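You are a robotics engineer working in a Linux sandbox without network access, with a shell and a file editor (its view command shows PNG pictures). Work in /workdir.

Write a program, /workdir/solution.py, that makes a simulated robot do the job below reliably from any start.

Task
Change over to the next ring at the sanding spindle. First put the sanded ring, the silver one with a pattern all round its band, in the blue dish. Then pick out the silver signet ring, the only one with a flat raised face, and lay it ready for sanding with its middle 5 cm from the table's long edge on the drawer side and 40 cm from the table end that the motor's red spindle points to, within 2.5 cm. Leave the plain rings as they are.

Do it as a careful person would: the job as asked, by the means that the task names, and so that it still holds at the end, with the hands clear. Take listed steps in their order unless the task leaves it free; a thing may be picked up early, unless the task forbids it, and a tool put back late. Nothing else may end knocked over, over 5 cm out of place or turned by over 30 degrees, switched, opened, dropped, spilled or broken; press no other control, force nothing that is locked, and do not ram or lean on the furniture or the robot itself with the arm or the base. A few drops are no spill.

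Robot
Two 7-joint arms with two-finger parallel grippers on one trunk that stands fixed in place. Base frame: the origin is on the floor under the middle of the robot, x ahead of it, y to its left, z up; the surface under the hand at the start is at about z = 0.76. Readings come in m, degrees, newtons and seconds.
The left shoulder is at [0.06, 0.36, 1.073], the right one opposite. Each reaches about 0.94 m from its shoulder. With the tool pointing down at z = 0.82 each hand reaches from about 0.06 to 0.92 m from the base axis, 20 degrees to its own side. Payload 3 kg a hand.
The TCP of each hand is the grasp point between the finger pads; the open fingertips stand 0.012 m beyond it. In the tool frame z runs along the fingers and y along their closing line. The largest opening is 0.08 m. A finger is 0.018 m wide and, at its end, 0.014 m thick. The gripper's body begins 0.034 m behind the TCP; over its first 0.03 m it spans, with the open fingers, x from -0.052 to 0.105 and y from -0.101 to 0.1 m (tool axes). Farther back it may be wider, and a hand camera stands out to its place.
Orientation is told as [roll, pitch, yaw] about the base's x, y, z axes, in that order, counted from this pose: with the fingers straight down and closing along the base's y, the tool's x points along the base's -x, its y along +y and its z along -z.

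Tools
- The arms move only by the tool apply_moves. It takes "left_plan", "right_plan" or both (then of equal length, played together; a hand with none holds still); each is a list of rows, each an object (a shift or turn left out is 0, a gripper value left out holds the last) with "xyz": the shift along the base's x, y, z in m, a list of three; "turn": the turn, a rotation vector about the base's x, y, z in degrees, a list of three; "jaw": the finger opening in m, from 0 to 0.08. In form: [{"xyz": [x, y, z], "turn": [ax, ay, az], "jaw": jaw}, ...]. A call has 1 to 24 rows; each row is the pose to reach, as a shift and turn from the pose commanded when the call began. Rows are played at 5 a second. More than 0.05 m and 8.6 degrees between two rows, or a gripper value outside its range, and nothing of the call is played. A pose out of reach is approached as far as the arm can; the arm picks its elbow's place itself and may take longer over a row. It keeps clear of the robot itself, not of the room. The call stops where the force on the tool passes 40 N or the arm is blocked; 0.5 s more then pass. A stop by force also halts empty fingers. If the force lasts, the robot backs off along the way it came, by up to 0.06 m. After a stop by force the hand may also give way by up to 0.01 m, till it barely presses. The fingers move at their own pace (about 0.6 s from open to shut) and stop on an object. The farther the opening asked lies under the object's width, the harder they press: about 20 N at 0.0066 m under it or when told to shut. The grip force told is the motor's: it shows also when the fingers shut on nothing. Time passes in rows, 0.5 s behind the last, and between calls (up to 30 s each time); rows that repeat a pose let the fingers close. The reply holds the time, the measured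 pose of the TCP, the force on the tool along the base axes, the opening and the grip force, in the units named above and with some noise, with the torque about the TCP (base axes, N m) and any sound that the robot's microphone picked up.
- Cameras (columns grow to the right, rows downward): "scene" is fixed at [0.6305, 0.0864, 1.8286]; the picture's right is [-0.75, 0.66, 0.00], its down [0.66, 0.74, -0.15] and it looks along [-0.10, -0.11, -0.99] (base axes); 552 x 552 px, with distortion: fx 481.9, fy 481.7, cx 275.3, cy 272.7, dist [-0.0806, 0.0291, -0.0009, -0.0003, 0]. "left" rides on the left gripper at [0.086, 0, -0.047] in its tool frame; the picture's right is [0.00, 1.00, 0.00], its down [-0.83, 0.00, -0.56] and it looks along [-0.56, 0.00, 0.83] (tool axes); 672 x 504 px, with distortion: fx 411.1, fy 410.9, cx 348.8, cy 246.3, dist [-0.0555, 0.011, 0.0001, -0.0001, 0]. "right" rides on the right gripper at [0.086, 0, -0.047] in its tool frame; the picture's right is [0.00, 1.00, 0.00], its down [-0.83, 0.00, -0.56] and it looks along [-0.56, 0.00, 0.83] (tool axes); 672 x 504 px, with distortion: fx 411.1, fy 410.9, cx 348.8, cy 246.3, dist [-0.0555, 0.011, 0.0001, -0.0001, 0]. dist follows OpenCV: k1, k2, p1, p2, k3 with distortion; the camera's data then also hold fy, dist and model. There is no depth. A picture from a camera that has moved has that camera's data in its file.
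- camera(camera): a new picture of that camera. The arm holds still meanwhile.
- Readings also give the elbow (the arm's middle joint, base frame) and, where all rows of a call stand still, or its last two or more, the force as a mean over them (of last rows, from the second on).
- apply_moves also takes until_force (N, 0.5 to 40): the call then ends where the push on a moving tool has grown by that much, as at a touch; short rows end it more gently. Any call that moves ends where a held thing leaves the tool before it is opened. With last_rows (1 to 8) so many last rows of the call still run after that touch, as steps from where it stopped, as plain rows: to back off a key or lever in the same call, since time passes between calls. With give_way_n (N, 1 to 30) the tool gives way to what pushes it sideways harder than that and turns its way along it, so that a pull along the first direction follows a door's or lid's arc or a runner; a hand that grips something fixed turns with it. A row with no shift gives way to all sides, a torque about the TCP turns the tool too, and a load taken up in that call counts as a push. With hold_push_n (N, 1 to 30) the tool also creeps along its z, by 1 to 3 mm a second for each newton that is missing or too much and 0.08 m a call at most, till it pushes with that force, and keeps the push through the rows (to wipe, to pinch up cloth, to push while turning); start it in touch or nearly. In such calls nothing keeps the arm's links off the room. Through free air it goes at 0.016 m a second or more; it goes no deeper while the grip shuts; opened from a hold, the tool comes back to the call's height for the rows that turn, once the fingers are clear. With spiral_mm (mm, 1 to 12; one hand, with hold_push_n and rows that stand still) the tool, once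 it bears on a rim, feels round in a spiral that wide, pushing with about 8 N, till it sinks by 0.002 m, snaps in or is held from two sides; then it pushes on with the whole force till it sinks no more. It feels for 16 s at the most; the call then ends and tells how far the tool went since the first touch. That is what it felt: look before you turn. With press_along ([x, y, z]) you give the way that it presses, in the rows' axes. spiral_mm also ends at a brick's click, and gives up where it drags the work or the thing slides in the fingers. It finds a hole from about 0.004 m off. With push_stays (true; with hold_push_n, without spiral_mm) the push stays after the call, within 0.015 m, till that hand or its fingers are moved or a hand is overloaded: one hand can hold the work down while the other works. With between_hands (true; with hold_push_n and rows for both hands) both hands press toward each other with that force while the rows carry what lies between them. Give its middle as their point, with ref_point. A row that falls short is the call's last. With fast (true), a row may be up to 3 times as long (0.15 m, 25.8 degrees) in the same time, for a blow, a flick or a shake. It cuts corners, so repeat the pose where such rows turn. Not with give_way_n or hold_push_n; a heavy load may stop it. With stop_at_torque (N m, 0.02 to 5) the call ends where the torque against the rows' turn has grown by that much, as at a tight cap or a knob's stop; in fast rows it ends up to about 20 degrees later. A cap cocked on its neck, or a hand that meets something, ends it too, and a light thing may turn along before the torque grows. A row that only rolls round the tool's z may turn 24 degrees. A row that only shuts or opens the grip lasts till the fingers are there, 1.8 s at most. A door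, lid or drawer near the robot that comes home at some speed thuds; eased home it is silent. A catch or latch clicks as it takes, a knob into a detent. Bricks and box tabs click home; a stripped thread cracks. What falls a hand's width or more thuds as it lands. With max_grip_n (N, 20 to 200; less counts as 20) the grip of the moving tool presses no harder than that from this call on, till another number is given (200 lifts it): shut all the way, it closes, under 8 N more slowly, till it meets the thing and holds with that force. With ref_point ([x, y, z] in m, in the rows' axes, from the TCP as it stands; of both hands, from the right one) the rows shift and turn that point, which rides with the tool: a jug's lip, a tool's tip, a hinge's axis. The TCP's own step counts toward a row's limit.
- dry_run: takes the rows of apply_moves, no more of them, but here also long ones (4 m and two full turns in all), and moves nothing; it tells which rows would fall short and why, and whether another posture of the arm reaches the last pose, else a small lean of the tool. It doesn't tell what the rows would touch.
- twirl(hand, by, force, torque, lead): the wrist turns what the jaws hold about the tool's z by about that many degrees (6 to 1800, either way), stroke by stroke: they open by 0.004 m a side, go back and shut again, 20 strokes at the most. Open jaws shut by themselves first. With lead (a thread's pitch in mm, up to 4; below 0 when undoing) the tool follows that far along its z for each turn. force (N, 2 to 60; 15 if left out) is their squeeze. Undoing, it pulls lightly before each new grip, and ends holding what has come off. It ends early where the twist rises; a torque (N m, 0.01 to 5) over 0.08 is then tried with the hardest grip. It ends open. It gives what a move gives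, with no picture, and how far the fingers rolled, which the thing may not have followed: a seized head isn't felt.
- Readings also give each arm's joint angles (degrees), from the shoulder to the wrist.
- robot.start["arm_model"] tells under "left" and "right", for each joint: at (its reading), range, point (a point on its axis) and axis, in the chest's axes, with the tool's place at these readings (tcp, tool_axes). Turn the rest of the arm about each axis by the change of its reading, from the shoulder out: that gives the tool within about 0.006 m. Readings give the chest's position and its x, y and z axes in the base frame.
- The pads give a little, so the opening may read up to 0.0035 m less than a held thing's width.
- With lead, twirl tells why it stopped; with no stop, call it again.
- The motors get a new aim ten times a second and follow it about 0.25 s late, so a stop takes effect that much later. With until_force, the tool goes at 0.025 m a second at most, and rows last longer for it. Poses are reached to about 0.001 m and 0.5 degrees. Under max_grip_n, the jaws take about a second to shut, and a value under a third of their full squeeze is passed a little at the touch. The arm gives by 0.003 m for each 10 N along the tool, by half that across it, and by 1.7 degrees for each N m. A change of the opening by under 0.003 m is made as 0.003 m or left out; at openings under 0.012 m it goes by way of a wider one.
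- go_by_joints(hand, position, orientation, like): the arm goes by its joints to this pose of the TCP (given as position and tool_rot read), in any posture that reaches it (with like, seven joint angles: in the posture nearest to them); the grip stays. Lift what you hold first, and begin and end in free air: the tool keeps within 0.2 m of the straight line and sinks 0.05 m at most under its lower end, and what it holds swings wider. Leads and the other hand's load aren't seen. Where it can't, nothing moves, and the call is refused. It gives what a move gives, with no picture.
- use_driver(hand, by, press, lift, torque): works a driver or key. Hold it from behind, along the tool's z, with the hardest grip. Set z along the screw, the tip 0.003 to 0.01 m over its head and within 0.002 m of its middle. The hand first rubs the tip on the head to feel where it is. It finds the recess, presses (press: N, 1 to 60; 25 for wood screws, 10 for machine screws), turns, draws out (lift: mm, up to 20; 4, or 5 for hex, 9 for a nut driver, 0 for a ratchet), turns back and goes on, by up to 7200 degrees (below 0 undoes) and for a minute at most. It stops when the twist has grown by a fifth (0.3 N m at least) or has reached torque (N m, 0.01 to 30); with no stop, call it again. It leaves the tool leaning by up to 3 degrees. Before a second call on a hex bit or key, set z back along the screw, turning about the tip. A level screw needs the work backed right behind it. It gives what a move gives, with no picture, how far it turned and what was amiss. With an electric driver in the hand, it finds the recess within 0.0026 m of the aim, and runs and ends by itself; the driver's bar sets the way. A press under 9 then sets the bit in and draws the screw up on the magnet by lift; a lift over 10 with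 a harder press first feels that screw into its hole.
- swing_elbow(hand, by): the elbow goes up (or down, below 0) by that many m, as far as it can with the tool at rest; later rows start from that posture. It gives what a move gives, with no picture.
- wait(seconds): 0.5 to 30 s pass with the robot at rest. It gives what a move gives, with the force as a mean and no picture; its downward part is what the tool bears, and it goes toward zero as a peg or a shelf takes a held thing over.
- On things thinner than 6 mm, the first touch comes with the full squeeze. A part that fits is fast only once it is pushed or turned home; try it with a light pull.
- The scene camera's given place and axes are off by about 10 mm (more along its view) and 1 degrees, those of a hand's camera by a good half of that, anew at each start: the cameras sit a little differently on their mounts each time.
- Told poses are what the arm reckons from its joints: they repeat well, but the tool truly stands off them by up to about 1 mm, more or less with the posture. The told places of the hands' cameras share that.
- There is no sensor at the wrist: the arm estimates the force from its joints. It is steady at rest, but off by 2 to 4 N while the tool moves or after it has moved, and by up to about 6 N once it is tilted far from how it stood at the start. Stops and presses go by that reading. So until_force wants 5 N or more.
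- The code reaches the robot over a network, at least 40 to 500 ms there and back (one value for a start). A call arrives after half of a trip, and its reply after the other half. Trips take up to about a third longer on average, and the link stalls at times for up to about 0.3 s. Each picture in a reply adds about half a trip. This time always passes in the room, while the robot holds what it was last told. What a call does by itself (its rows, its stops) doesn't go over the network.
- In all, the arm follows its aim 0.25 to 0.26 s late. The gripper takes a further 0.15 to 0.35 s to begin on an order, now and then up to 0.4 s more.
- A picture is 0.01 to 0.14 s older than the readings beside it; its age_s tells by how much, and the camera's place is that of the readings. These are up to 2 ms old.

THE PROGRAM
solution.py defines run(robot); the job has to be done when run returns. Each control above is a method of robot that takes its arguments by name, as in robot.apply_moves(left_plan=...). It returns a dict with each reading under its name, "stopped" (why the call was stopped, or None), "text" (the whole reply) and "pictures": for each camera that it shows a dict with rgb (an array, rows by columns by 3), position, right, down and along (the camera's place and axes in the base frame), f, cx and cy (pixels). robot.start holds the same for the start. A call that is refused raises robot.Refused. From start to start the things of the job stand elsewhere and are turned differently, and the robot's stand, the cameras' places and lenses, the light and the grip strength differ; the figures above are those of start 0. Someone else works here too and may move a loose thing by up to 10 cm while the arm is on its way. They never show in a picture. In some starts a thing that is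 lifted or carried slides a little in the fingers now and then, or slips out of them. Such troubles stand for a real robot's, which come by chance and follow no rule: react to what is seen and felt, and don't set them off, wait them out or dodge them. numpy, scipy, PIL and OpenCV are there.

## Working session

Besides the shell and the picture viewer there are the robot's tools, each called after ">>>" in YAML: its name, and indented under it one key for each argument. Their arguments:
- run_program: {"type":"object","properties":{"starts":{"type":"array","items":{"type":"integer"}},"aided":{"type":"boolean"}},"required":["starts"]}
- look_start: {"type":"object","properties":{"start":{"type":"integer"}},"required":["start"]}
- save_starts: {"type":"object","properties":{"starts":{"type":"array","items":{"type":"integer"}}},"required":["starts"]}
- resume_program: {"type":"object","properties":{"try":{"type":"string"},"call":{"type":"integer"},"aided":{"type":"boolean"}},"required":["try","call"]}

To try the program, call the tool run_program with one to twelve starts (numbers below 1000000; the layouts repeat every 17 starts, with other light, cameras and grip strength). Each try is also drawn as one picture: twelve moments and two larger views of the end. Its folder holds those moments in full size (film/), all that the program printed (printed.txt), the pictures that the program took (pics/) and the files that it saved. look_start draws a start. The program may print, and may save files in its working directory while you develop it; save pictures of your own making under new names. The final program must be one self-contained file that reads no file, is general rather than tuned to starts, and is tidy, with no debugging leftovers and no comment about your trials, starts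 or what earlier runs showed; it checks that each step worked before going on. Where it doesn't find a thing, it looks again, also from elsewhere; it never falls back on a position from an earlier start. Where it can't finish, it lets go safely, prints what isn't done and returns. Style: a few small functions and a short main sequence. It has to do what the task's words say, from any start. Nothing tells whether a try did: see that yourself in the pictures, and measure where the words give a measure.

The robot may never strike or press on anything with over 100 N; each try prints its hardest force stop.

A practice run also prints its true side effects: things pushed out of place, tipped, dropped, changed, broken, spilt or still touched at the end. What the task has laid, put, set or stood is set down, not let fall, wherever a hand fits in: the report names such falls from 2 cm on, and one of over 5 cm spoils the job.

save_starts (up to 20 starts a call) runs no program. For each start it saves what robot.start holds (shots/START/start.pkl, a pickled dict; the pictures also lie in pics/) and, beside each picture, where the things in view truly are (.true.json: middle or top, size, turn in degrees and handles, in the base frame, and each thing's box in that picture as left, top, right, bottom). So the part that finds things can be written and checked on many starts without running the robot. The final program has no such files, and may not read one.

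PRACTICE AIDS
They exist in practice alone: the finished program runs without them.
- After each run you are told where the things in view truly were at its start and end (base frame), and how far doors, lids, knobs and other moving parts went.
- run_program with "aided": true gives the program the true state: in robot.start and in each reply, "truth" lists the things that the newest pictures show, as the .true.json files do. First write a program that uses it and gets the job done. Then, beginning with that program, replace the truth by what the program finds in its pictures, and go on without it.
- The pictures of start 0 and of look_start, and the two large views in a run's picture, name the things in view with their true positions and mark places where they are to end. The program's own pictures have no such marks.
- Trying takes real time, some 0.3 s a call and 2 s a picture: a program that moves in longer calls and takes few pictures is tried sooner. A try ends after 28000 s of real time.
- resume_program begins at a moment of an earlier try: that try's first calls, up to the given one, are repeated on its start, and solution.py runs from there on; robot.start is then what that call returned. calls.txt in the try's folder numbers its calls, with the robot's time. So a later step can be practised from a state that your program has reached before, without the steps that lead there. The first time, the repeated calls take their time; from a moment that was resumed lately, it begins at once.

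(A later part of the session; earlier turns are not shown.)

```bash
cd /workdir && ls && cat -n main.py | sed -n 1,360p
```

```text
core.py
dbg.py
devload.py
dv.py
fault.py
g.txt
lib0.py
main.py
motion_dev.py
mounts.pkl
pics
rings.py
runs
s.txt
shots
solution.py
start0
stereo.py
t_cal.py
t_dish.py
t_edge.py
t_ov.py
t_ov2.py
t_ring.py
t_scan.py
t_scan2.py
t_st.py
viz
     1	"""Puts the patterned ring in the blue dish, then lays the signet ring ready for sanding.
     2	
     3	The right hand does the work. It calibrates its camera on the printed paper, measures the table's
     4	edges, finds rings by their rims, and maps what stands around a ring before it reaches for it.
     5	"""
     6	from collections import namedtuple
     7	
     8	import cv2
     9	import numpy as np
    10	from scipy.ndimage import maximum_filter, median_filter
    11	from scipy.optimize import least_squares, minimize
    12	from scipy.signal import fftconvolve
    13	from scipy.spatial.transform import Rotation
    14	
    15	TABLE_Z = 0.761
    16	FROM_LONG_EDGE, FROM_END, TOLERANCE = 0.05, 0.40, 0.025
    17	DISH_SIZE, DISH_FLOOR, DISH_RIM = np.array([0.125, 0.100]), 0.003, 0.017
    18	
    19	CAMERA_AT = np.array([0.086, 0.0, -0.047])
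    20	CAMERA_ALONG = np.array([-0.562, 0.0, 0.827])
    21	SHOULDER, REACH = np.array([0.06, -0.36]), 0.83
    22	FINGERTIP, WIDE_OPEN = 0.012, 0.08
    23	CARRY_Z, HIGH_Z = TABLE_Z + 0.048, TABLE_Z + 0.13
    24	UP = np.array([0.0, 0.0, 1.0])
    25	ANGLES = np.linspace(0, 2 * np.pi, 72, endpoint=False)
    26	CIRCLE = np.stack([np.cos(ANGLES), np.sin(ANGLES), 0 * ANGLES], -1)
    27	
    28	Ring = namedtuple("Ring", "top radius slope quality pattern")
    29	Kind = namedtuple("Kind", "name height likeness")
    30	Pose = namedtuple("Pose", "position yaw tilt")
    31	
    32	SANDED = Kind("patterned ring", 0.0135, lambda r: r.pattern / 0.055 * (r.radius > 0.0111))
    33	SIGNET = Kind("signet ring", 0.0095, lambda r: np.hypot(*r.slope) / 0.11 * (np.hypot(*r.slope) < 0.33) * (r.quality > 0.55))
    34	
    35	
    36	class NotDone(Exception):
    37	    """The job can't be finished."""
    38	
    39	
    40	class Setback(Exception):
    41	    """A step went wrong in a way that a new look and a new try can mend."""
    42	
    43	
    44	def tool_axes(yaw, tilt):
    45	    """The tool's axes, turned by yaw about the vertical and tilted about its closing line."""
    46	    return Rotation.from_euler("yz", [tilt, yaw], degrees=True).as_matrix() @ np.diag([-1.0, 1.0, -1.0])
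    47	
    48	
    49	def plane_grid(centre, reach, z, step):
    50	    x, y = np.meshgrid(*[c + np.arange(-reach, reach, step) for c in centre[:2]], indexing="ij")
    51	    return np.stack([x, y, np.full_like(x, z)], -1)
    52	
    53	
    54	def apart(a, b):
    55	    return np.linalg.norm(np.asarray(a)[..., :2] - np.asarray(b)[..., :2], axis=-1)
    56	
    57	
    58	# ---------------------------------------------------------------- camera and arm
    59	
    60	class View:
    61	    """A picture of the hand camera with its geometry; `clear` masks out the hand itself."""
    62	
    63	    def __init__(self, picture, tcp, tool, jaw, mount):
    64	        self.picture, self.tcp, self.tool, self.jaw = picture, tcp, tool, jaw
    65	        self.rgb = np.asarray(picture["rgb"])
    66	        self.grey = cv2.cvtColor(self.rgb, cv2.COLOR_RGB2GRAY)
    67	        self.soft = cv2.GaussianBlur(np.log(self.grey.astype(np.float32) + 20), (0, 0), 0.7)
    68	        self.focal = np.array([picture["f"], picture.get("fy", picture["f"])])
    69	        self.middle = np.array([picture["cx"], picture["cy"]])
    70	        self.remount(mount)
    71	        self.mask_hand()
    72	
    73	    def remount(self, mount):
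    74	        told = Rotation.from_matrix(np.array([self.picture[k] for k in ("right", "down", "along")]).T)
    75	        self.place = np.array(self.picture["position"]) + told.apply(mount[:3])
    76	        self.axes = (told * Rotation.from_rotvec(mount[3:])).as_matrix()
    77	
    78	    def mask_hand(self):
    79	        inner = self.jaw / 2 - 0.002
    80	        finger = [(inner, 0.013), (inner + 0.018, 0.013), (inner, -0.034), (inner + 0.032, -0.024), (inner + 0.032, -0.034)]
    81	        parts = [[(x, side * y, z) for x in (-0.012, 0.012) for y, z in finger] for side in (-1, 1)]
    82	        parts.append([(x, y, -0.026) for x in (-0.03, 0.024) for y in (-0.1, 0.1)])
    83	        if self.jaw < 0.026:
    84	            parts.append([(x, y, z) for x in (-0.014, 0.014) for y in (-0.014, 0.014) for z in (-0.034, 0.018)])
    85	        self.clear = np.ones_like(self.soft)
    86	        for part in parts:
    87	            outline = self.project(self.tcp + np.array(part) @ self.tool.T)
    88	            cv2.fillConvexPoly(self.clear, cv2.convexHull(outline.astype(np.int32)), 0)
    89	
    90	    def bend(self, flat):
    91	        k1, k2 = self.picture.get("dist", (0, 0))[:2]
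    92	        r2 = (flat ** 2).sum(-1, keepdims=True)
    93	        return 1 + k1 * r2 + k2 * r2 ** 2
    94	
    95	    def project(self, points):
    96	        local = (points - self.place) @ self.axes
    97	        flat = np.clip(local[..., :2] / np.maximum(local[..., 2:], 1e-3), -2, 2)
    98	        return flat * self.bend(flat) * self.focal + self.middle
    99	
   100	    def on_plane(self, pixels, z):
   101	        flat = bent = (pixels - self.middle) / self.focal
   102	        for _ in range(5):
   103	            flat = bent / self.bend(flat)
   104	        rays = np.concatenate([flat, np.ones_like(flat[..., :1])], -1) @ self.axes.T
   105	        return self.place + rays * (z - self.place[2]) / np.minimum(rays[..., 2:], -1e-3)
   106	
   107	    def sample(self, image, points):
   108	        """The image's values where a 2D array of base-frame points shows in it."""
   109	        return cv2.remap(image, self.project(points).astype(np.float32), None, cv2.INTER_LINEAR)
   110	
   111	
   112	class Hand:
   113	    """The right hand: its moves, its pictures, and the tall things that it has to keep clear of."""
   114	
   115	    def __init__(self, robot):
   116	        self.robot, self.reading = robot, robot.start
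   117	        self.tilt, self.yaw = self.reading["right_tool_rot"][1:]
   118	        self.mount, self.tall = np.zeros(6), np.zeros((0, 3))
   119	
   120	    @property
   121	    def position(self):
   122	        return np.array(self.reading["right_position"], float)
   123	
   124	    @property
   125	    def axes(self):
   126	        return Rotation.from_euler("xyz", self.reading["right_tool_rot"], degrees=True).as_matrix() @ tool_axes(0, 0)
   127	
   128	    @property
   129	    def jaw(self):
   130	        return self.reading["right_grip_width"]
   131	
   132	    @property
   133	    def holding(self):
   134	        return self.reading["right_grasp_force"] > 8 and self.jaw > 0.005
   135	
   136	    def way_to(self, pose, step):
   137	        start, end = np.r_[self.position, self.yaw, self.tilt], np.r_[pose.position, pose.yaw, pose.tilt]
   138	        count = max(np.linalg.norm((end - start)[:3]) / step, np.linalg.norm((end - start)[3:]) / 7.5, 1)
   139	        return [Pose(p[:3], *p[3:]) for p in np.linspace(start, end, int(np.ceil(count)) + 1)[1:]]
   140	
   141	    def rows(self, poses):
   142	        turns = [Rotation.from_matrix(tool_axes(p.yaw, p.tilt) @ self.axes.T).as_rotvec(degrees=True) for p in poses]
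   143	        return [{"xyz": (p.position - self.position).tolist(), "turn": t.tolist()} for p, t in zip(poses, turns)]
   144	
   145	    def play(self, rows, **options):
   146	        carrying = self.holding and "jaw" not in rows[0]
   147	        self.reading = self.robot.apply_moves(right_plan=rows, **options)
   148	        if carrying and not self.holding:
   149	            raise Setback("the ring slipped out of the fingers")
   150	        return self.reading["stopped"]
   151	
   152	    def move(self, pose, step=0.04):
   153	        """Goes straight to a pose through free air."""
   154	        way = self.way_to(pose, min(step, 0.025) if self.holding else step)
   155	        for first in range(0, len(way), 23):
   156	            rows = self.rows(way[first:first + 23])
   157	            try:
   158	                stopped = self.play(rows + rows[-1:])
   159	            finally:
   160	                camera_side = self.axes[:, 0]
   161	                self.yaw = (np.degrees(np.arctan2(-camera_side[1], -camera_side[0])) + 100) % 360 - 100
   162	                self.tilt = np.degrees(np.arcsin(camera_side[2]))
   163	            if stopped:
   164	                raise Setback(f"the arm was stopped: {stopped}")
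   165	
   166	    def stroke(self, length, step, **options):
   167	        """Goes along the fingers (back, if below 0); tells whether it was stopped on the way."""
   168	        count = min(int(np.ceil(abs(length) / step)), 23)
   169	        shifts = np.linspace(0, length, count + 1)[1:, None] * self.axes[:, 2]
   170	        return bool(self.play([{"xyz": s.tolist()} for s in np.r_[shifts, shifts[-1:]]], **options))
   171	
   172	    def set_jaw(self, width):
   173	        self.play([{"jaw": float(width)}] * 5)
   174	
   175	    def travel(self, pose, lowest=CARRY_Z):
   176	        """Goes to a pose by the lowest way that keeps the hand clear of the tall things."""
   177	        for z in np.arange(max(lowest, min(self.position[2], pose.position[2])), 1.3, 0.01):
   178	            start, end = (np.r_[p[:2], max(p[2], z)] for p in (self.position, pose.position))
   179	            for share in (0, 0.5):
   180	                corners = np.array([np.r_[start, self.yaw, self.tilt],
   181	                                    np.r_[start + share * (end - start), self.yaw, self.tilt], np.r_[end, pose.yaw, pose.tilt]])
   182	                way = np.r_[np.linspace(*corners[:2], 15), np.linspace(*corners[1:], 30)]
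   183	                gaps = [clearances(self.tall, Pose(p[:3], *p[3:]), max(self.jaw, 0.03)).min() for p in way]
   184	                if min(gaps) >= min(0.015, gaps[0] - 0.001, gaps[-1] - 0.001) and min(gaps) > 0.002:
   185	                    for corner in np.r_[corners, [np.r_[pose.position, pose.yaw, pose.tilt]]]:
   186	                        if np.linalg.norm(corner[:3] - self.position) > 0.002 or abs(corner[3] - self.yaw) > 1:
   187	                            self.move(Pose(corner[:3], *corner[3:]))
   188	                    return
   189	        raise Setback("there is no clear way for the hand")
   190	
   191	    def picture(self):
   192	        picture = self.robot.camera(camera="right")["pictures"]["right"]
   193	        return View(picture, self.position, self.axes, self.jaw, self.mount)
   194	
   195	    def look(self, spot, distance, yaw, tilt=0, aside=(0, 0, 0)):
   196	        """A picture of a spot on the table, from farther off where tall things stand near it."""
   197	        axes = tool_axes(yaw, tilt)
   198	        for further in np.arange(0, 0.3, 0.02):
   199	            camera = np.r_[spot[:2], TABLE_Z] - axes @ CAMERA_ALONG * (distance + further)
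   200	            pose = Pose(camera - axes @ CAMERA_AT + tool_axes(yaw, 0) @ aside, yaw, tilt)
   201	            if clearances(self.tall, pose, WIDE_OPEN).min() > 0.025:
   202	                break
   203	        self.travel(pose)
   204	        return self.picture()
   205	
   206	
   207	def park_left_hand(robot):
   208	    shift = np.array([0.40, 0.58, 1.15]) - robot.start["left_position"]
   209	    count = int(np.linalg.norm(shift) / 0.04) + 1
   210	    if robot.apply_moves(left_plan=[{"xyz": (shift * (k + 1) / count).tolist()} for k in range(count)])["stopped"]:
   211	        raise NotDone("the left hand could not get out of the way")
   212	
   213	
   214	# ---------------------------------------------------------------- the bench
   215	
   216	def table_features(view, grid):
   217	    keys, codes = cv2.SIFT_create(3000).detectAndCompute(view.sample(view.grey, grid), None)
   218	    step = grid[1, 1] - grid[0, 0]
   219	    return grid[0, 0] + np.array([(k.pt[1], k.pt[0], 0) for k in keys]).reshape(-1, 3) * step, codes
   220	
   221	
   222	def fit_mount(views, centre):
   223	    """The camera's offset on its mount under which the print lines up in all views, or None."""
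   224	    found = [table_features(view, plane_grid(centre, 0.2, TABLE_Z, 0.0007)) for view in views]
   225	    pairs = []
   226	    for a, b in zip(*np.triu_indices(len(views), 1)):
   227	        if min(len(found[a][0]), len(found[b][0])) < 20:
   228	            continue
   229	        matches = cv2.BFMatcher().knnMatch(found[a][1], found[b][1], k=2)
   230	        matches = [(m.queryIdx, m.trainIdx) for m, n in matches if m.distance < 0.75 * n.distance]
   231	        if len(matches) >= 20:
   232	            here, there = (found[k][0][list(index)] for k, index in zip((a, b), zip(*matches)))
   233	            good = np.flatnonzero(cv2.estimateAffine2D(here[:, :2] * 1e3, there[:, :2] * 1e3, ransacReprojThreshold=1.2)[1])
   234	            good = good[:: 1 + len(good) // 120]
   235	            if len(good) >= 15:
   236	                pairs.append((views[a], views[a].project(here[good]), views[b], views[b].project(there[good])))
   237	
   238	    def misfit_mm(x):
   239	        for view in views:
   240	            view.remount(x[:6] / 1e3)
   241	        z = TABLE_Z + x[6] / 1e3
   242	        gaps = [1e3 * (a.on_plane(in_a, z) - b.on_plane(in_b, z))[:, :2].ravel() for a, in_a, b, in_b in pairs]
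   243	        return np.concatenate(gaps + [x / 100])
   244	
   245	    fit = least_squares(misfit_mm, np.zeros(7), loss="soft_l1", f_scale=0.5)
   246	    return fit.x[:6] / 1e3 if len(pairs) >= 4 and np.median(np.abs(fit.fun)) < 0.6 else None
   247	
   248	
   249	def overview(hand, shift=0.0):
   250	    """Pictures from high up of the part of the table that the hand can work on."""
   251	    stands = [((0.72, -0.15), 0.36, 0, 0), ((0.47, -0.24), 0.42, 0, 25), ((0.55, -0.08), 0.42, 0, 20), ((0.50, 0.08), 0.38, 0, 25)]
   252	    return [hand.look(np.add(spot, shift), *how) for spot, *how in stands]
   253	
   254	
   255	def calibrate(hand, views):
   256	    """Calibrates the camera over the most richly printed part in the middle of the last view."""
   257	    places, _ = table_features(views[-1], plane_grid(views[-1].on_plane(views[-1].middle, TABLE_Z), 0.15, TABLE_Z, 0.001))
   258	    if len(places):
   259	        centre = places[np.argmax([(apart(places, p) < 0.08).sum() for p in places])]
   260	        close = views[-1:]
   261	        for stands in ([(0, 0), (65, 15), (130, 0)], [(100, 15), (40, 0), (-20, 10)]):
   262	            close += [hand.look(centre, 0.24, yaw, tilt) for yaw, tilt in stands]
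   263	            mount = fit_mount(close, centre)
   264	            if mount is not None:
   265	                hand.mount = mount
   266	                for view in views:
   267	                    view.remount(mount)
   268	                    view.mask_hand()
   269	                return
   270	    raise NotDone("the hand camera could not be calibrated")
   271	
   272	
   273	def edge_shades(views, through, heading, across):
   274	    """Each view's brightness over a strip along a heading: rows 1 mm apart leftward, columns 2 mm apart forward."""
   275	    forward, leftward = np.array([[np.cos(heading), np.sin(heading), 0], [-np.sin(heading), np.cos(heading), 0]])
   276	    strip = through + np.arange(*across, 0.001)[:, None, None] * leftward + np.arange(-0.4, 0.4, 0.002)[:, None] * forward
   277	    shades = [np.where(view.sample(view.clear, strip) > 0.99, view.sample(view.soft, strip), np.nan) for view in views]
   278	    return np.array(shades), strip, forward, leftward
   279	
   280	
   281	def agreement(contrasts, clear_from):
   282	    """From -1 to 1: how clearly the views that see a place show a contrast there."""
   283	    return np.nansum(np.tanh(contrasts / clear_from), 0) / np.maximum(np.isfinite(contrasts).sum(0), 1)
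   284	
   285	
   286	def find_ready_spot(views):
   287	    """The signet's place, or None. The robot stands at the drawer side, from where the spindle points to the right."""
   288	    ends = []
   289	    for heading in np.radians(np.arange(-8, 8, 0.5)):
   290	        shades, strip, _, _ = edge_shades(views, np.array([0.55, 0.0, TABLE_Z]), heading, (-0.6, -0.05))
   291	        lengths = agreement(shades[:, :-4] - shades[:, 4:], 0.6).sum(1) * 0.002
   292	        ends.append((lengths.max(), heading, strip[lengths.argmax() + 2, 200]))
   293	    length, heading, on_end = max(ends, key=lambda end: end[0])
   294	    shades, strip, forward, leftward = edge_shades(views, on_end, heading, (-0.025, 0.30))
   295	    on_table = agreement(np.median(shades[:, :20], 1) - np.median(shades[:, 28:38], 1), 0.6)
   296	    before, after = median_filter(on_table, 5)[[np.arange(0, 200), np.arange(8, 208)],]
   297	    long_edge = agreement(np.abs(shades[:, 28:, 5:205] - shades[:, 28:, 3:203]), 0.2).mean(0)
   298	    corners = long_edge ** 2 * (after - before) * (1 - before)
   299	    corner = strip[25, corners.argmax() + 4]
   300	    return corner + FROM_LONG_EDGE * forward + FROM_END * leftward if length > 0.2 and corners.max() > 0.1 else None
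   301	
   302	
   303	def blue_outline(view):
   304	    """A mask of the largest blue thing in a view, with its patches of glare filled in."""
   305	    red, _, blue = np.moveaxis(cv2.blur(view.rgb, (3, 3)).astype(np.float32), -1, 0)
   306	    found = cv2.morphologyEx(np.uint8((blue > 1.25 * red + 10) & (view.clear > 0)), cv2.MORPH_OPEN, np.ones((3, 3)))
   307	    _, labels, sizes, middles = cv2.connectedComponentsWithStats(found)
   308	    areas, places = sizes[1:, cv2.CC_STAT_AREA], view.on_plane(middles[1:], TABLE_Z + DISH_RIM)
   309	    mask = np.zeros_like(view.soft)
   310	    if len(areas):
   311	        parts = 1 + np.flatnonzero((apart(places, places[areas.argmax()]) < DISH_SIZE.max()) & (areas > 0.03 * areas.max()))
   312	        cv2.fillConvexPoly(mask, cv2.convexHull(cv2.findNonZero(np.uint8(np.isin(labels, parts)))), 1)
   313	    return mask
   314	
   315	
   316	def find_dish(views, around, reach):
   317	    """The middle of the blue dish and the directions of its sides, or None."""
   318	    grid = plane_grid(around, reach, TABLE_Z + DISH_RIM, 0.002)
   319	    votes = np.sign(sum((2 * view.sample(blue_outline(view), grid) - 1) * (view.sample(view.clear, grid) > 0.99) for view in views))
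   320	    best = (0.2, None)
   321	    for heading in np.radians(np.arange(0, 180, 6)):
   322	        sides = np.array([[np.cos(heading), np.sin(heading)], [-np.sin(heading), np.cos(heading)]])
   323	        shape = (np.abs(plane_grid((0, 0), 0.081, 0, 0.002)[..., :2] @ sides.T) < DISH_SIZE / 2).all(-1)
   324	        cover = fftconvolve(votes, shape / shape.sum(), "same") - 0.2 * apart(grid, around)
   325	        if cover.max() > best[0]:
   326	            best = (cover.max(), (np.r_[grid[np.unravel_index(cover.argmax(), cover.shape)][:2], TABLE_Z + DISH_FLOOR], sides))
   327	    return best[1]
   328	
   329	
   330	def scan(hand, spot, distance, reach, top, spare=0.0):
   331	    """Points on the edges of all that stands up around a spot, but for the sight lines within `spare` of it."""
   332	    base = distance / 7
   333	    first, *others = [hand.look(spot, distance, 45, 10, aside) for aside in ((0, 0, 0), (base, 0, 0), (0, base, 0))]
   334	    points = relief(first, others, spot, reach, top, distance / 350)
   335	    rays = points - first.place
   336	    return points[np.linalg.norm(np.cross(rays, spot - first.place), axis=1) >= spare * np.linalg.norm(rays, axis=1)]
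   337	
   338	
   339	def relief(first, others, spot, reach, top, step):
   340	    """Ranges the first view's edges by sweeping a level plane up until the other views match it."""
   341	    grid = plane_grid(first.on_plane(first.project(np.r_[spot[:2], TABLE_Z + top / 4]), TABLE_Z), reach, TABLE_Z, step)
   342	    depth = first.place[2] - TABLE_Z
   343	    shrinks = 1 / np.arange(0.98, depth / (depth - top), 0.007)
   344	
   345	    def smooth(image):
   346	        return cv2.GaussianBlur(image, (0, 0), 2.0)
   347	
   348	    def detail(view, points):
   349	        image, clear = np.moveaxis(view.sample(np.dstack([view.soft, cv2.erode(view.clear, np.ones((9, 9)), borderValue=0)]), points), -1, 0)
   350	        image = image - smooth(image)
   351	        return image, smooth(image ** 2), clear
   352	
   353	    a, aa, seen = detail(first, grid)
   354	    edges = (cv2.Canny(first.sample(cv2.GaussianBlur(first.grey, (0, 0), 0.8), grid), 12, 30) > 0) & (seen > 0.99)
   355	    scores = []
   356	    for shrink in shrinks:
   357	        details = [detail(view, first.place + (grid - first.place) * shrink) for view in others]
   358	        scores.append(np.mean([(2 * smooth(a * b) / (aa + bb + 2e-4) * clear)[edges] for b, bb, clear in details], 0))
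   359	    scores = np.array(scores)
   360	    best, layer = scores.max(0), scores.argmax(0)
```

```bash
cd /workdir && cat -n main.py | sed -n 361,760p
```

```text
   361	    rival = np.where(np.abs(np.arange(len(shrinks))[:, None] - layer) > 3, scores, -1).max(0)
   362	    points = first.place + (grid[edges] - first.place) * shrinks[layer][:, None]
   363	    points = points[(best > 0.7) & (best - rival > 0.1) & (points[:, 2] > TABLE_Z + 0.005)]
   364	    crowd = [(np.linalg.norm(points - p, axis=1) < 7 * step).sum() for p in points]
   365	    return points[np.array(crowd) >= 7].reshape(-1, 3)
   366	
   367	
   368	# ---------------------------------------------------------------- rings
   369	
   370	def rim_map(view, grid):
   371	    """How much each point of a 0.5 mm grid looks like the middle of a thin, bright, ring-sized circle."""
   372	    image = cv2.GaussianBlur(view.sample(view.soft, grid), (0, 0), 0.7)
   373	    xx, xy, yy = (cv2.Sobel(image, cv2.CV_32F, *order) / 4 for order in ((0, 2), (1, 1), (2, 0)))
   374	    across = yy - xx - 2j * xy
   375	    ridge = np.maximum(np.abs(across) - xx - yy, 0) / 2
   376	    field = across / (np.abs(across) + 1e-6) * ridge / (ridge + 0.02)
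   377	    x, y = np.mgrid[-0.015:0.015:61j, -0.015:0.015:61j]
   378	    bands = [np.exp(-0.5 * ((np.hypot(x, y) - radius) / 0.0005) ** 2) for radius in (0.0095, 0.0103, 0.0111, 0.0119)]
   379	    votes = [fftconvolve(field, band * np.exp(-2j * np.arctan2(y, x)) / band.sum(), "same").real for band in bands]
   380	    return cv2.dilate(np.max(votes, 0).astype(np.float32), np.ones((3, 3)))
   381	
   382	
   383	def rim_candidates(views, spot, reach, heights, least):
   384	    """Places where the views agree on a ring's top rim, the clearest first."""
   385	    level = heights.mean()
   386	    grid = plane_grid(spot, reach + 0.03, level, 0.0005)
   387	    layers = [plane_grid(spot, reach, z, 0.001) for z in heights]
   388	    total, count = np.zeros((2, len(heights), *layers[0].shape[:2]), np.float32)
   389	    for view in views:
   390	        seen = cv2.erode(view.sample(view.clear, grid), np.ones((41, 41)))
   391	        rims = rim_map(view, grid) * seen
   392	        for k, layer in enumerate(layers):
   393	            through = view.place + (layer - view.place) * (level - view.place[2]) / (heights[k] - view.place[2])
   394	            index = ((through - grid[0, 0])[..., 1::-1] / 0.0005).astype(np.float32)
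   395	            total[k] += cv2.remap(rims, index, None, cv2.INTER_LINEAR)
   396	            count[k] += cv2.remap(seen, index, None, cv2.INTER_LINEAR)
   397	    score = total / np.maximum(count, min(2, len(views)))
   398	    best, found = score.max(0), []
   399	    for i, j in sorted(np.argwhere((best == maximum_filter(best, 15)) & (best > least)), key=lambda ij: -best[tuple(ij)]):
   400	        place = layers[score[:, i, j].argmax()][i, j]
   401	        if all(apart(place, other) > 0.008 for other in found):
   402	            found.append(place)
   403	    return found
   404	
   405	
   406	def rim_points(top, radius, slope, offsets=(0.0,)):
   407	    points = CIRCLE * (radius + np.reshape(offsets, (-1, 1, 1)))
   408	    points[..., 2] = radius * CIRCLE[:, :2] @ slope
   409	    return top + points
   410	
   411	
   412	def rim_quality(views, top, radius, slope):
   413	    points = rim_points(top, radius, slope, (-0.0012, 0, 0.0012))
   414	    inner, rim, outer = np.concatenate([view.sample(view.soft, points) for view in views], 1)
   415	    return np.tanh((rim - (inner + outer) / 2 - np.abs(inner - outer) / 4) / 0.15).mean()
   416	
   417	
   418	def climb(score, start, steps):
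   419	    """A nearby maximum of score(x), found in about the given steps: (its value, x)."""
   420	    options = {"initial_simplex": np.eye(len(start) + 1, len(start), -1), "xatol": 0.05, "fatol": 0.002}
   421	    fit = minimize(lambda x: -score(start + x * steps), 0 * start, method="Nelder-Mead", options=options)
   422	    return -fit.fun, start + fit.x * steps
   423	
   424	
   425	def band_pattern(view, top, radius):
   426	    """The contrast along the side of the band that faces the camera."""
   427	    toward = np.arctan2(*(view.place - top)[1::-1]) + np.linspace(-0.9, 0.9, 48)
   428	    band = top + (radius + 0.0006) * np.stack([np.cos(toward), np.sin(toward), 0 * toward], -1)
   429	    strip = view.sample(view.soft, band - np.linspace(0.003, 0.007, 5)[:, None, None] * UP)
   430	    return np.abs(strip - cv2.blur(strip, (13, 1))).mean()
   431	
   432	
   433	def measure_ring(views, top):
   434	    """Fits the top rim in 3D. It is level on an even band and rises toward the face of a signet."""
   435	    views = [v for v in views if v.sample(v.clear, rim_points(top, 0.013, (0, 0))).mean() > 0.9] or views
   436	    starts = [np.r_[top, 0.0105, slope] for slope in ((0, 0), (0.17, 0), (-0.17, 0), (0, 0.17), (0, -0.17))]
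   437	    steps = np.array([0.001, 0.001, 0.001, 0.0005, 0.1, 0.1])
   438	    quality, x = max((climb(lambda x: rim_quality(views, x[:3], x[3], x[4:]), s, steps) for s in starts), key=lambda f: f[0])
   439	    return Ring(x[:3], x[3], x[4:], quality * (len(views) > 1), np.median([band_pattern(v, x[:3], x[3]) for v in views]))
   440	
   441	
   442	def inspect(hand, spot):
   443	    """The rings around a spot, measured from three sides, and the pictures."""
   444	    views = [hand.look(spot, 0.17, yaw) for yaw in (-10, 35, 80)]
   445	    tops = rim_candidates(views, spot, 0.10, TABLE_Z + np.arange(0.005, 0.034, 0.001), 0.3)
   446	    rings = [measure_ring(views, top) for top in tops[:10]]
   447	    return [ring for ring in rings if ring.quality > 0.42], views
   448	
   449	
   450	def round_things(views):
   451	    """Places within reach where a view shows a ring-sized circle, the clearest first."""
   452	    grid = plane_grid((0.58, -0.06), 0.36, TABLE_Z + 0.008, 0.001)
   453	    x, y = np.mgrid[-0.016:0.016:33j, -0.016:0.016:33j]
   454	    band = np.exp(-0.5 * ((np.hypot(x, y) - 0.0105) / 0.002) ** 2)
   455	    best = 0
   456	    for view in views:
   457	        image = view.sample(view.soft, grid)
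   458	        slope = (cv2.Sobel(image, cv2.CV_32F, 0, 1) + 1j * cv2.Sobel(image, cv2.CV_32F, 1, 0)) / 8
   459	        field = slope ** 2 / (np.abs(slope) ** 2 + 0.001)
   460	        votes = fftconvolve(field, band * np.exp(-2j * np.arctan2(y, x)) / band.sum(), "same").real
   461	        best = np.maximum(best, votes * cv2.erode(view.sample(view.clear, grid), np.ones((33, 33))))
   462	    peaks = (best == maximum_filter(best, 17)) & (best > 0.3) & (apart(grid, SHOULDER) < REACH)
   463	    return list(grid[peaks][np.argsort(-best[peaks])][:12])
   464	
   465	
   466	def search_spots(hand, hints):
   467	    """Where to look for a ring: at the hints, then at what fresh overviews show, nearest to the first hint first."""
   468	    yield from hints
   469	    for shift in (0.0, 0.05):
   470	        yield from sorted(round_things(overview(hand, shift)), key=lambda spot: apart(spot, hints[0]))
   471	
   472	
   473	def find_ring(hand, kind, hints):
   474	    """The ring of that kind and the rings around it, with the pictures that show them."""
   475	    visited = []
   476	    for spot in search_spots(hand, hints):
   477	        if any(apart(spot, other) < 0.05 for other in visited):
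   478	            continue
   479	        for _ in range(3):
   480	            visited.append(spot)
   481	            rings, views = inspect(hand, spot)
   482	            rings.sort(key=kind.likeness, reverse=True)
   483	            if not rings or kind.likeness(rings[0]) < 0.7:
   484	                break
   485	            if kind.likeness(rings[0]) > 1 and apart(rings[0].top, spot) < 0.04:
   486	                return rings[0], rings[1:], views
   487	            spot = rings[0].top
   488	    raise NotDone(f"the {kind.name} was not found")
   489	
   490	
   491	# ---------------------------------------------------------------- gripping and setting down
   492	
   493	def clearances(points, pose, jaw):
   494	    """The gaps between points and the hand's parts, over the hand's whole way in along its fingers."""
   495	    finger = jaw / 2 + 0.0145
   496	    parts = np.array([  # tool x from and to, half the span in y, tool z of the leading face
   497	        (-0.009, 0.009, finger, FINGERTIP), (-0.010, 0.010, finger + 0.006, -0.008), (-0.011, 0.011, finger + 0.013, -0.016),
   498	        (-0.030, 0.030, 0.102, -0.034), (-0.054, 0.0, 0.017, -0.044), (0.0, 0.115, 0.025, -0.040), (-0.055, 0.055, 0.102, -0.100)])
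   499	    x, y, z = ((points - pose.position) @ tool_axes(pose.yaw, pose.tilt)).T[..., None]
   500	    outside = np.array([np.maximum(parts[:, 0] - x, x - parts[:, 1]), np.abs(y) - parts[:, 2], z - parts[:, 3]])
   501	    gaps = np.linalg.norm(np.maximum(outside, 0), axis=0) + np.minimum(outside.max(0), 0)
   502	    return gaps.min(0, initial=1.0)
   503	
   504	
   505	def roomiest_pose(hand, foot, tip_height, jaw, obstacles, tilts):
   506	    """The pose over a ring's foot with the most room around the hand, of those that the arm reaches."""
   507	    def crowding(pose):
   508	        gaps = clearances(obstacles, pose, jaw)
   509	        return np.exp(-gaps / np.r_[[0.003] * 3, [0.005] * 4]).sum() + 0.004 * abs(pose.tilt) + 0.0005 * abs(pose.yaw - 45)
   510	
   511	    poses = [Pose(foot + UP * tip_height - tool_axes(yaw, tilt)[:, 2] * FINGERTIP * (1 + abs(tilt) / 100), yaw, tilt)
   512	             for tilt in tilts for yaw in range(-48, 160, 4)]
   513	    reachable = [p for p in poses if apart(p.position - 0.21 * tool_axes(p.yaw, p.tilt)[:, 2], SHOULDER) < REACH]
   514	    if not reachable:
   515	        raise NotDone("a ring or its place is out of reach")
   516	    return min(reachable, key=crowding)
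   517	
   518	
   519	def backed_off(pose, distance):
   520	    return pose._replace(position=pose.position - tool_axes(pose.yaw, pose.tilt)[:, 2] * distance)
   521	
   522	
   523	def sighted_shift(view, ring):
   524	    """How far the ring lies from where it was measured, by a last picture from just above it."""
   525	    tops = rim_candidates([view], ring.top, 0.012, ring.top[2:], 0.25)
   526	    fits = [climb(lambda xy: rim_quality([view], np.r_[xy, ring.top[2]], ring.radius, ring.slope), top[:2], 0.001)
   527	            for top in [ring.top] + tops[:1]]
   528	    quality, xy = max(fits, key=lambda f: f[0])
   529	    if quality < 0.25 or apart(xy, ring.top) > 0.006:
   530	        raise Setback("the ring is no longer where it was")
   531	    return np.r_[xy - ring.top[:2], 0]
   532	
   533	
   534	def pick(hand, kind, ring, neighbours):
   535	    """Grips the ring across its band and lifts it; tells how its foot hangs from the TCP, in tool axes."""
   536	    foot, jaw = ring.top - UP * kind.height, 2 * ring.radius + 0.007
   537	    around = scan(hand, (foot + ring.top) / 2, 0.20, 0.07, 0.055, spare=0.016)
   538	    obstacles = np.concatenate([around[apart(around, ring.top) > ring.radius + 0.004], hand.tall]
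   539	                               + [rim_points(n.top, n.radius + 0.002, n.slope)[0] for n in neighbours])
   540	    pose = roomiest_pose(hand, foot, 0.0035, jaw, obstacles, (0, -7, -14))
   541	    hand.set_jaw(jaw)
   542	    hand.travel(backed_off(pose, 0.04))
   543	    shift = sighted_shift(hand.picture(), ring)
   544	    pose = pose._replace(position=pose.position + shift)
   545	    hand.move(backed_off(pose, 0.02), 0.01)
   546	    hand.move(backed_off(pose, 0.02))
   547	    hand.stroke(0.02, 0.003, until_force=7)
   548	    if hand.position[2] > pose.position[2] + 0.003:
   549	        raise Setback("a finger came down on something")
   550	    hand.set_jaw(0)
   551	    if abs(hand.jaw - 2 * ring.radius) > 0.005:
   552	        raise Setback("the fingers did not close on the ring")
   553	    hang = hand.axes.T @ (foot + shift - hand.position)
   554	    hand.stroke(hand.position[2] - max(CARRY_Z, hand.position[2] + 0.02), 0.008)
   555	    return hang
   556	
   557	
   558	def set_down(hand, place, hang, yaw):
   559	    """Lowers the held ring onto its place, lets go and draws back. It does not press, as paper slides under a press."""
   560	    pose = Pose(place - tool_axes(yaw, hand.tilt) @ hang, yaw, hand.tilt)
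   561	    hand.travel(backed_off(pose, CARRY_Z - pose.position[2]))
   562	    release(hand, (pose.position - hand.position) @ hand.axes[:, 2] - 0.0007)
   563	    withdraw(hand)
   564	
   565	
   566	def release(hand, depth):
   567	    """Lowers the held ring by that depth, or until it touches, and lets go."""
   568	    if hand.stroke(depth, 0.003, until_force=5):
   569	        hand.stroke(-0.0018, 0.002)
   570	    hand.set_jaw(hand.jaw + 0.010)
   571	
   572	
   573	def withdraw(hand):
   574	    """Draws the hand back along its fingers and opens it; a ring that it still holds is set down first."""
   575	    hand.reading = hand.robot.wait(seconds=0.5)
   576	    if hand.holding:
   577	        release(hand, hand.position[2] - TABLE_Z - FINGERTIP)
   578	    if hand.position[2] < HIGH_Z:
   579	        hand.stroke(hand.position[2] - HIGH_Z, 0.02)
   580	    hand.set_jaw(WIDE_OPEN)
   581	
   582	
   583	# ---------------------------------------------------------------- the job
   584	
   585	def hover_over_dish(hand, middle):
   586	    """Carries the ring over the blue dish, following the dish if it has been moved."""
   587	    z = CARRY_Z
   588	    for _ in range(8):
   589	        hand.travel(Pose(np.r_[middle[:2], z], 10, hand.tilt))
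   590	        dish = find_dish([hand.picture()], middle, 0.22)
   591	        if dish is not None and z == CARRY_Z and apart(dish[0], middle) < 0.012:
   592	            return dish[0]
   593	        middle, z = (middle, z + 0.07) if dish is None else (dish[0], CARRY_Z)
   594	        if z > HIGH_Z + 0.15:
   595	            break
   596	    raise NotDone("the blue dish was not found")
   597	
   598	
   599	def bring(hand, kind, hints, has_arrived, deliver):
   600	    """Picks and delivers a ring until a fresh look shows it in its place."""
   601	    for _ in range(7):
   602	        try:
   603	            ring, neighbours, views = find_ring(hand, kind, hints)
   604	            hints = [ring.top]
   605	            if has_arrived(ring, views):
   606	                return
   607	            hang = pick(hand, kind, ring, neighbours)
   608	            try:
   609	                deliver(hang)
   610	            finally:
   611	                hints = [hand.position]
   612	        except Setback as setback:
   613	            print(f"{kind.name}: {setback}; looking again")
   614	            withdraw(hand)
   615	    raise NotDone(f"the {kind.name} could not be brought to its place")
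   616	
   617	
   618	def put_sanded_ring_in_dish(hand, hints, dish_middle):
   619	    def in_dish(ring, views):
   620	        dish = find_dish(views, ring.top, 0.15)
   621	        return dish is not None and (np.abs(dish[1] @ (ring.top - dish[0])[:2]) < DISH_SIZE / 2 - 0.016).all()
   622	
   623	    bring(hand, SANDED, hints, in_dish, lambda hang: set_down(hand, hover_over_dish(hand, dish_middle), hang, hand.yaw))
   624	
   625	
   626	def lay_signet_ready(hand, hints, spot):
   627	    obstacles = np.concatenate([scan(hand, spot, 0.22, 0.08, 0.055), hand.tall])
   628	
   629	    def deliver(hang):
   630	        set_down(hand, spot, hang, roomiest_pose(hand, spot, 0.0035, 0.034, obstacles, [hand.tilt]).yaw)
   631	
   632	    bring(hand, SIGNET, hints, lambda ring, views: apart(ring.top, spot) < TOLERANCE / 2, deliver)
   633	
   634	
   635	def survey(hand):
   636	    """Calibrates and maps the bench; tells where rings may lie, and where the dish and the signet's place are."""
   637	    views = overview(hand)
   638	    calibrate(hand, views)
   639	    for shift in (-0.06, 0.06, None):
   640	        ready, dish = find_ready_spot(views), find_dish(views, (0.6, -0.1), 0.42)
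   641	        if ready is not None and dish is not None:
   642	            points = scan(hand, ready + (0.08, 0.10, 0), 0.32, 0.2, 0.13)
   643	            hand.tall = points[points[:, 2] > TABLE_Z + 0.033]
   644	            return round_things(views), dish[0], ready
   645	        if shift is not None:
   646	            views = overview(hand, shift)
   647	    raise NotDone("the table's corner or the blue dish was not found")
   648	
   649	
   650	def run(robot):
   651	    hand, left_to_do = Hand(robot), ["put the patterned ring in the blue dish", "lay the signet ring ready"]
   652	    try:
   653	        park_left_hand(robot)
   654	        spots, dish, ready = survey(hand)
   655	        put_sanded_ring_in_dish(hand, sorted(spots, key=lambda spot: apart(spot, ready) > 0.2), dish)
   656	        left_to_do.pop(0)
   657	        lay_signet_ready(hand, sorted(spots, key=lambda spot: apart(spot, ready) < 0.25), ready)
   658	        print("Done.")
   659	    except (NotDone, Setback, robot.Refused) as reason:
   660	        print(f"Not done: {' and '.join(left_to_do)} ({reason}).")
   661	    withdraw(hand)
```

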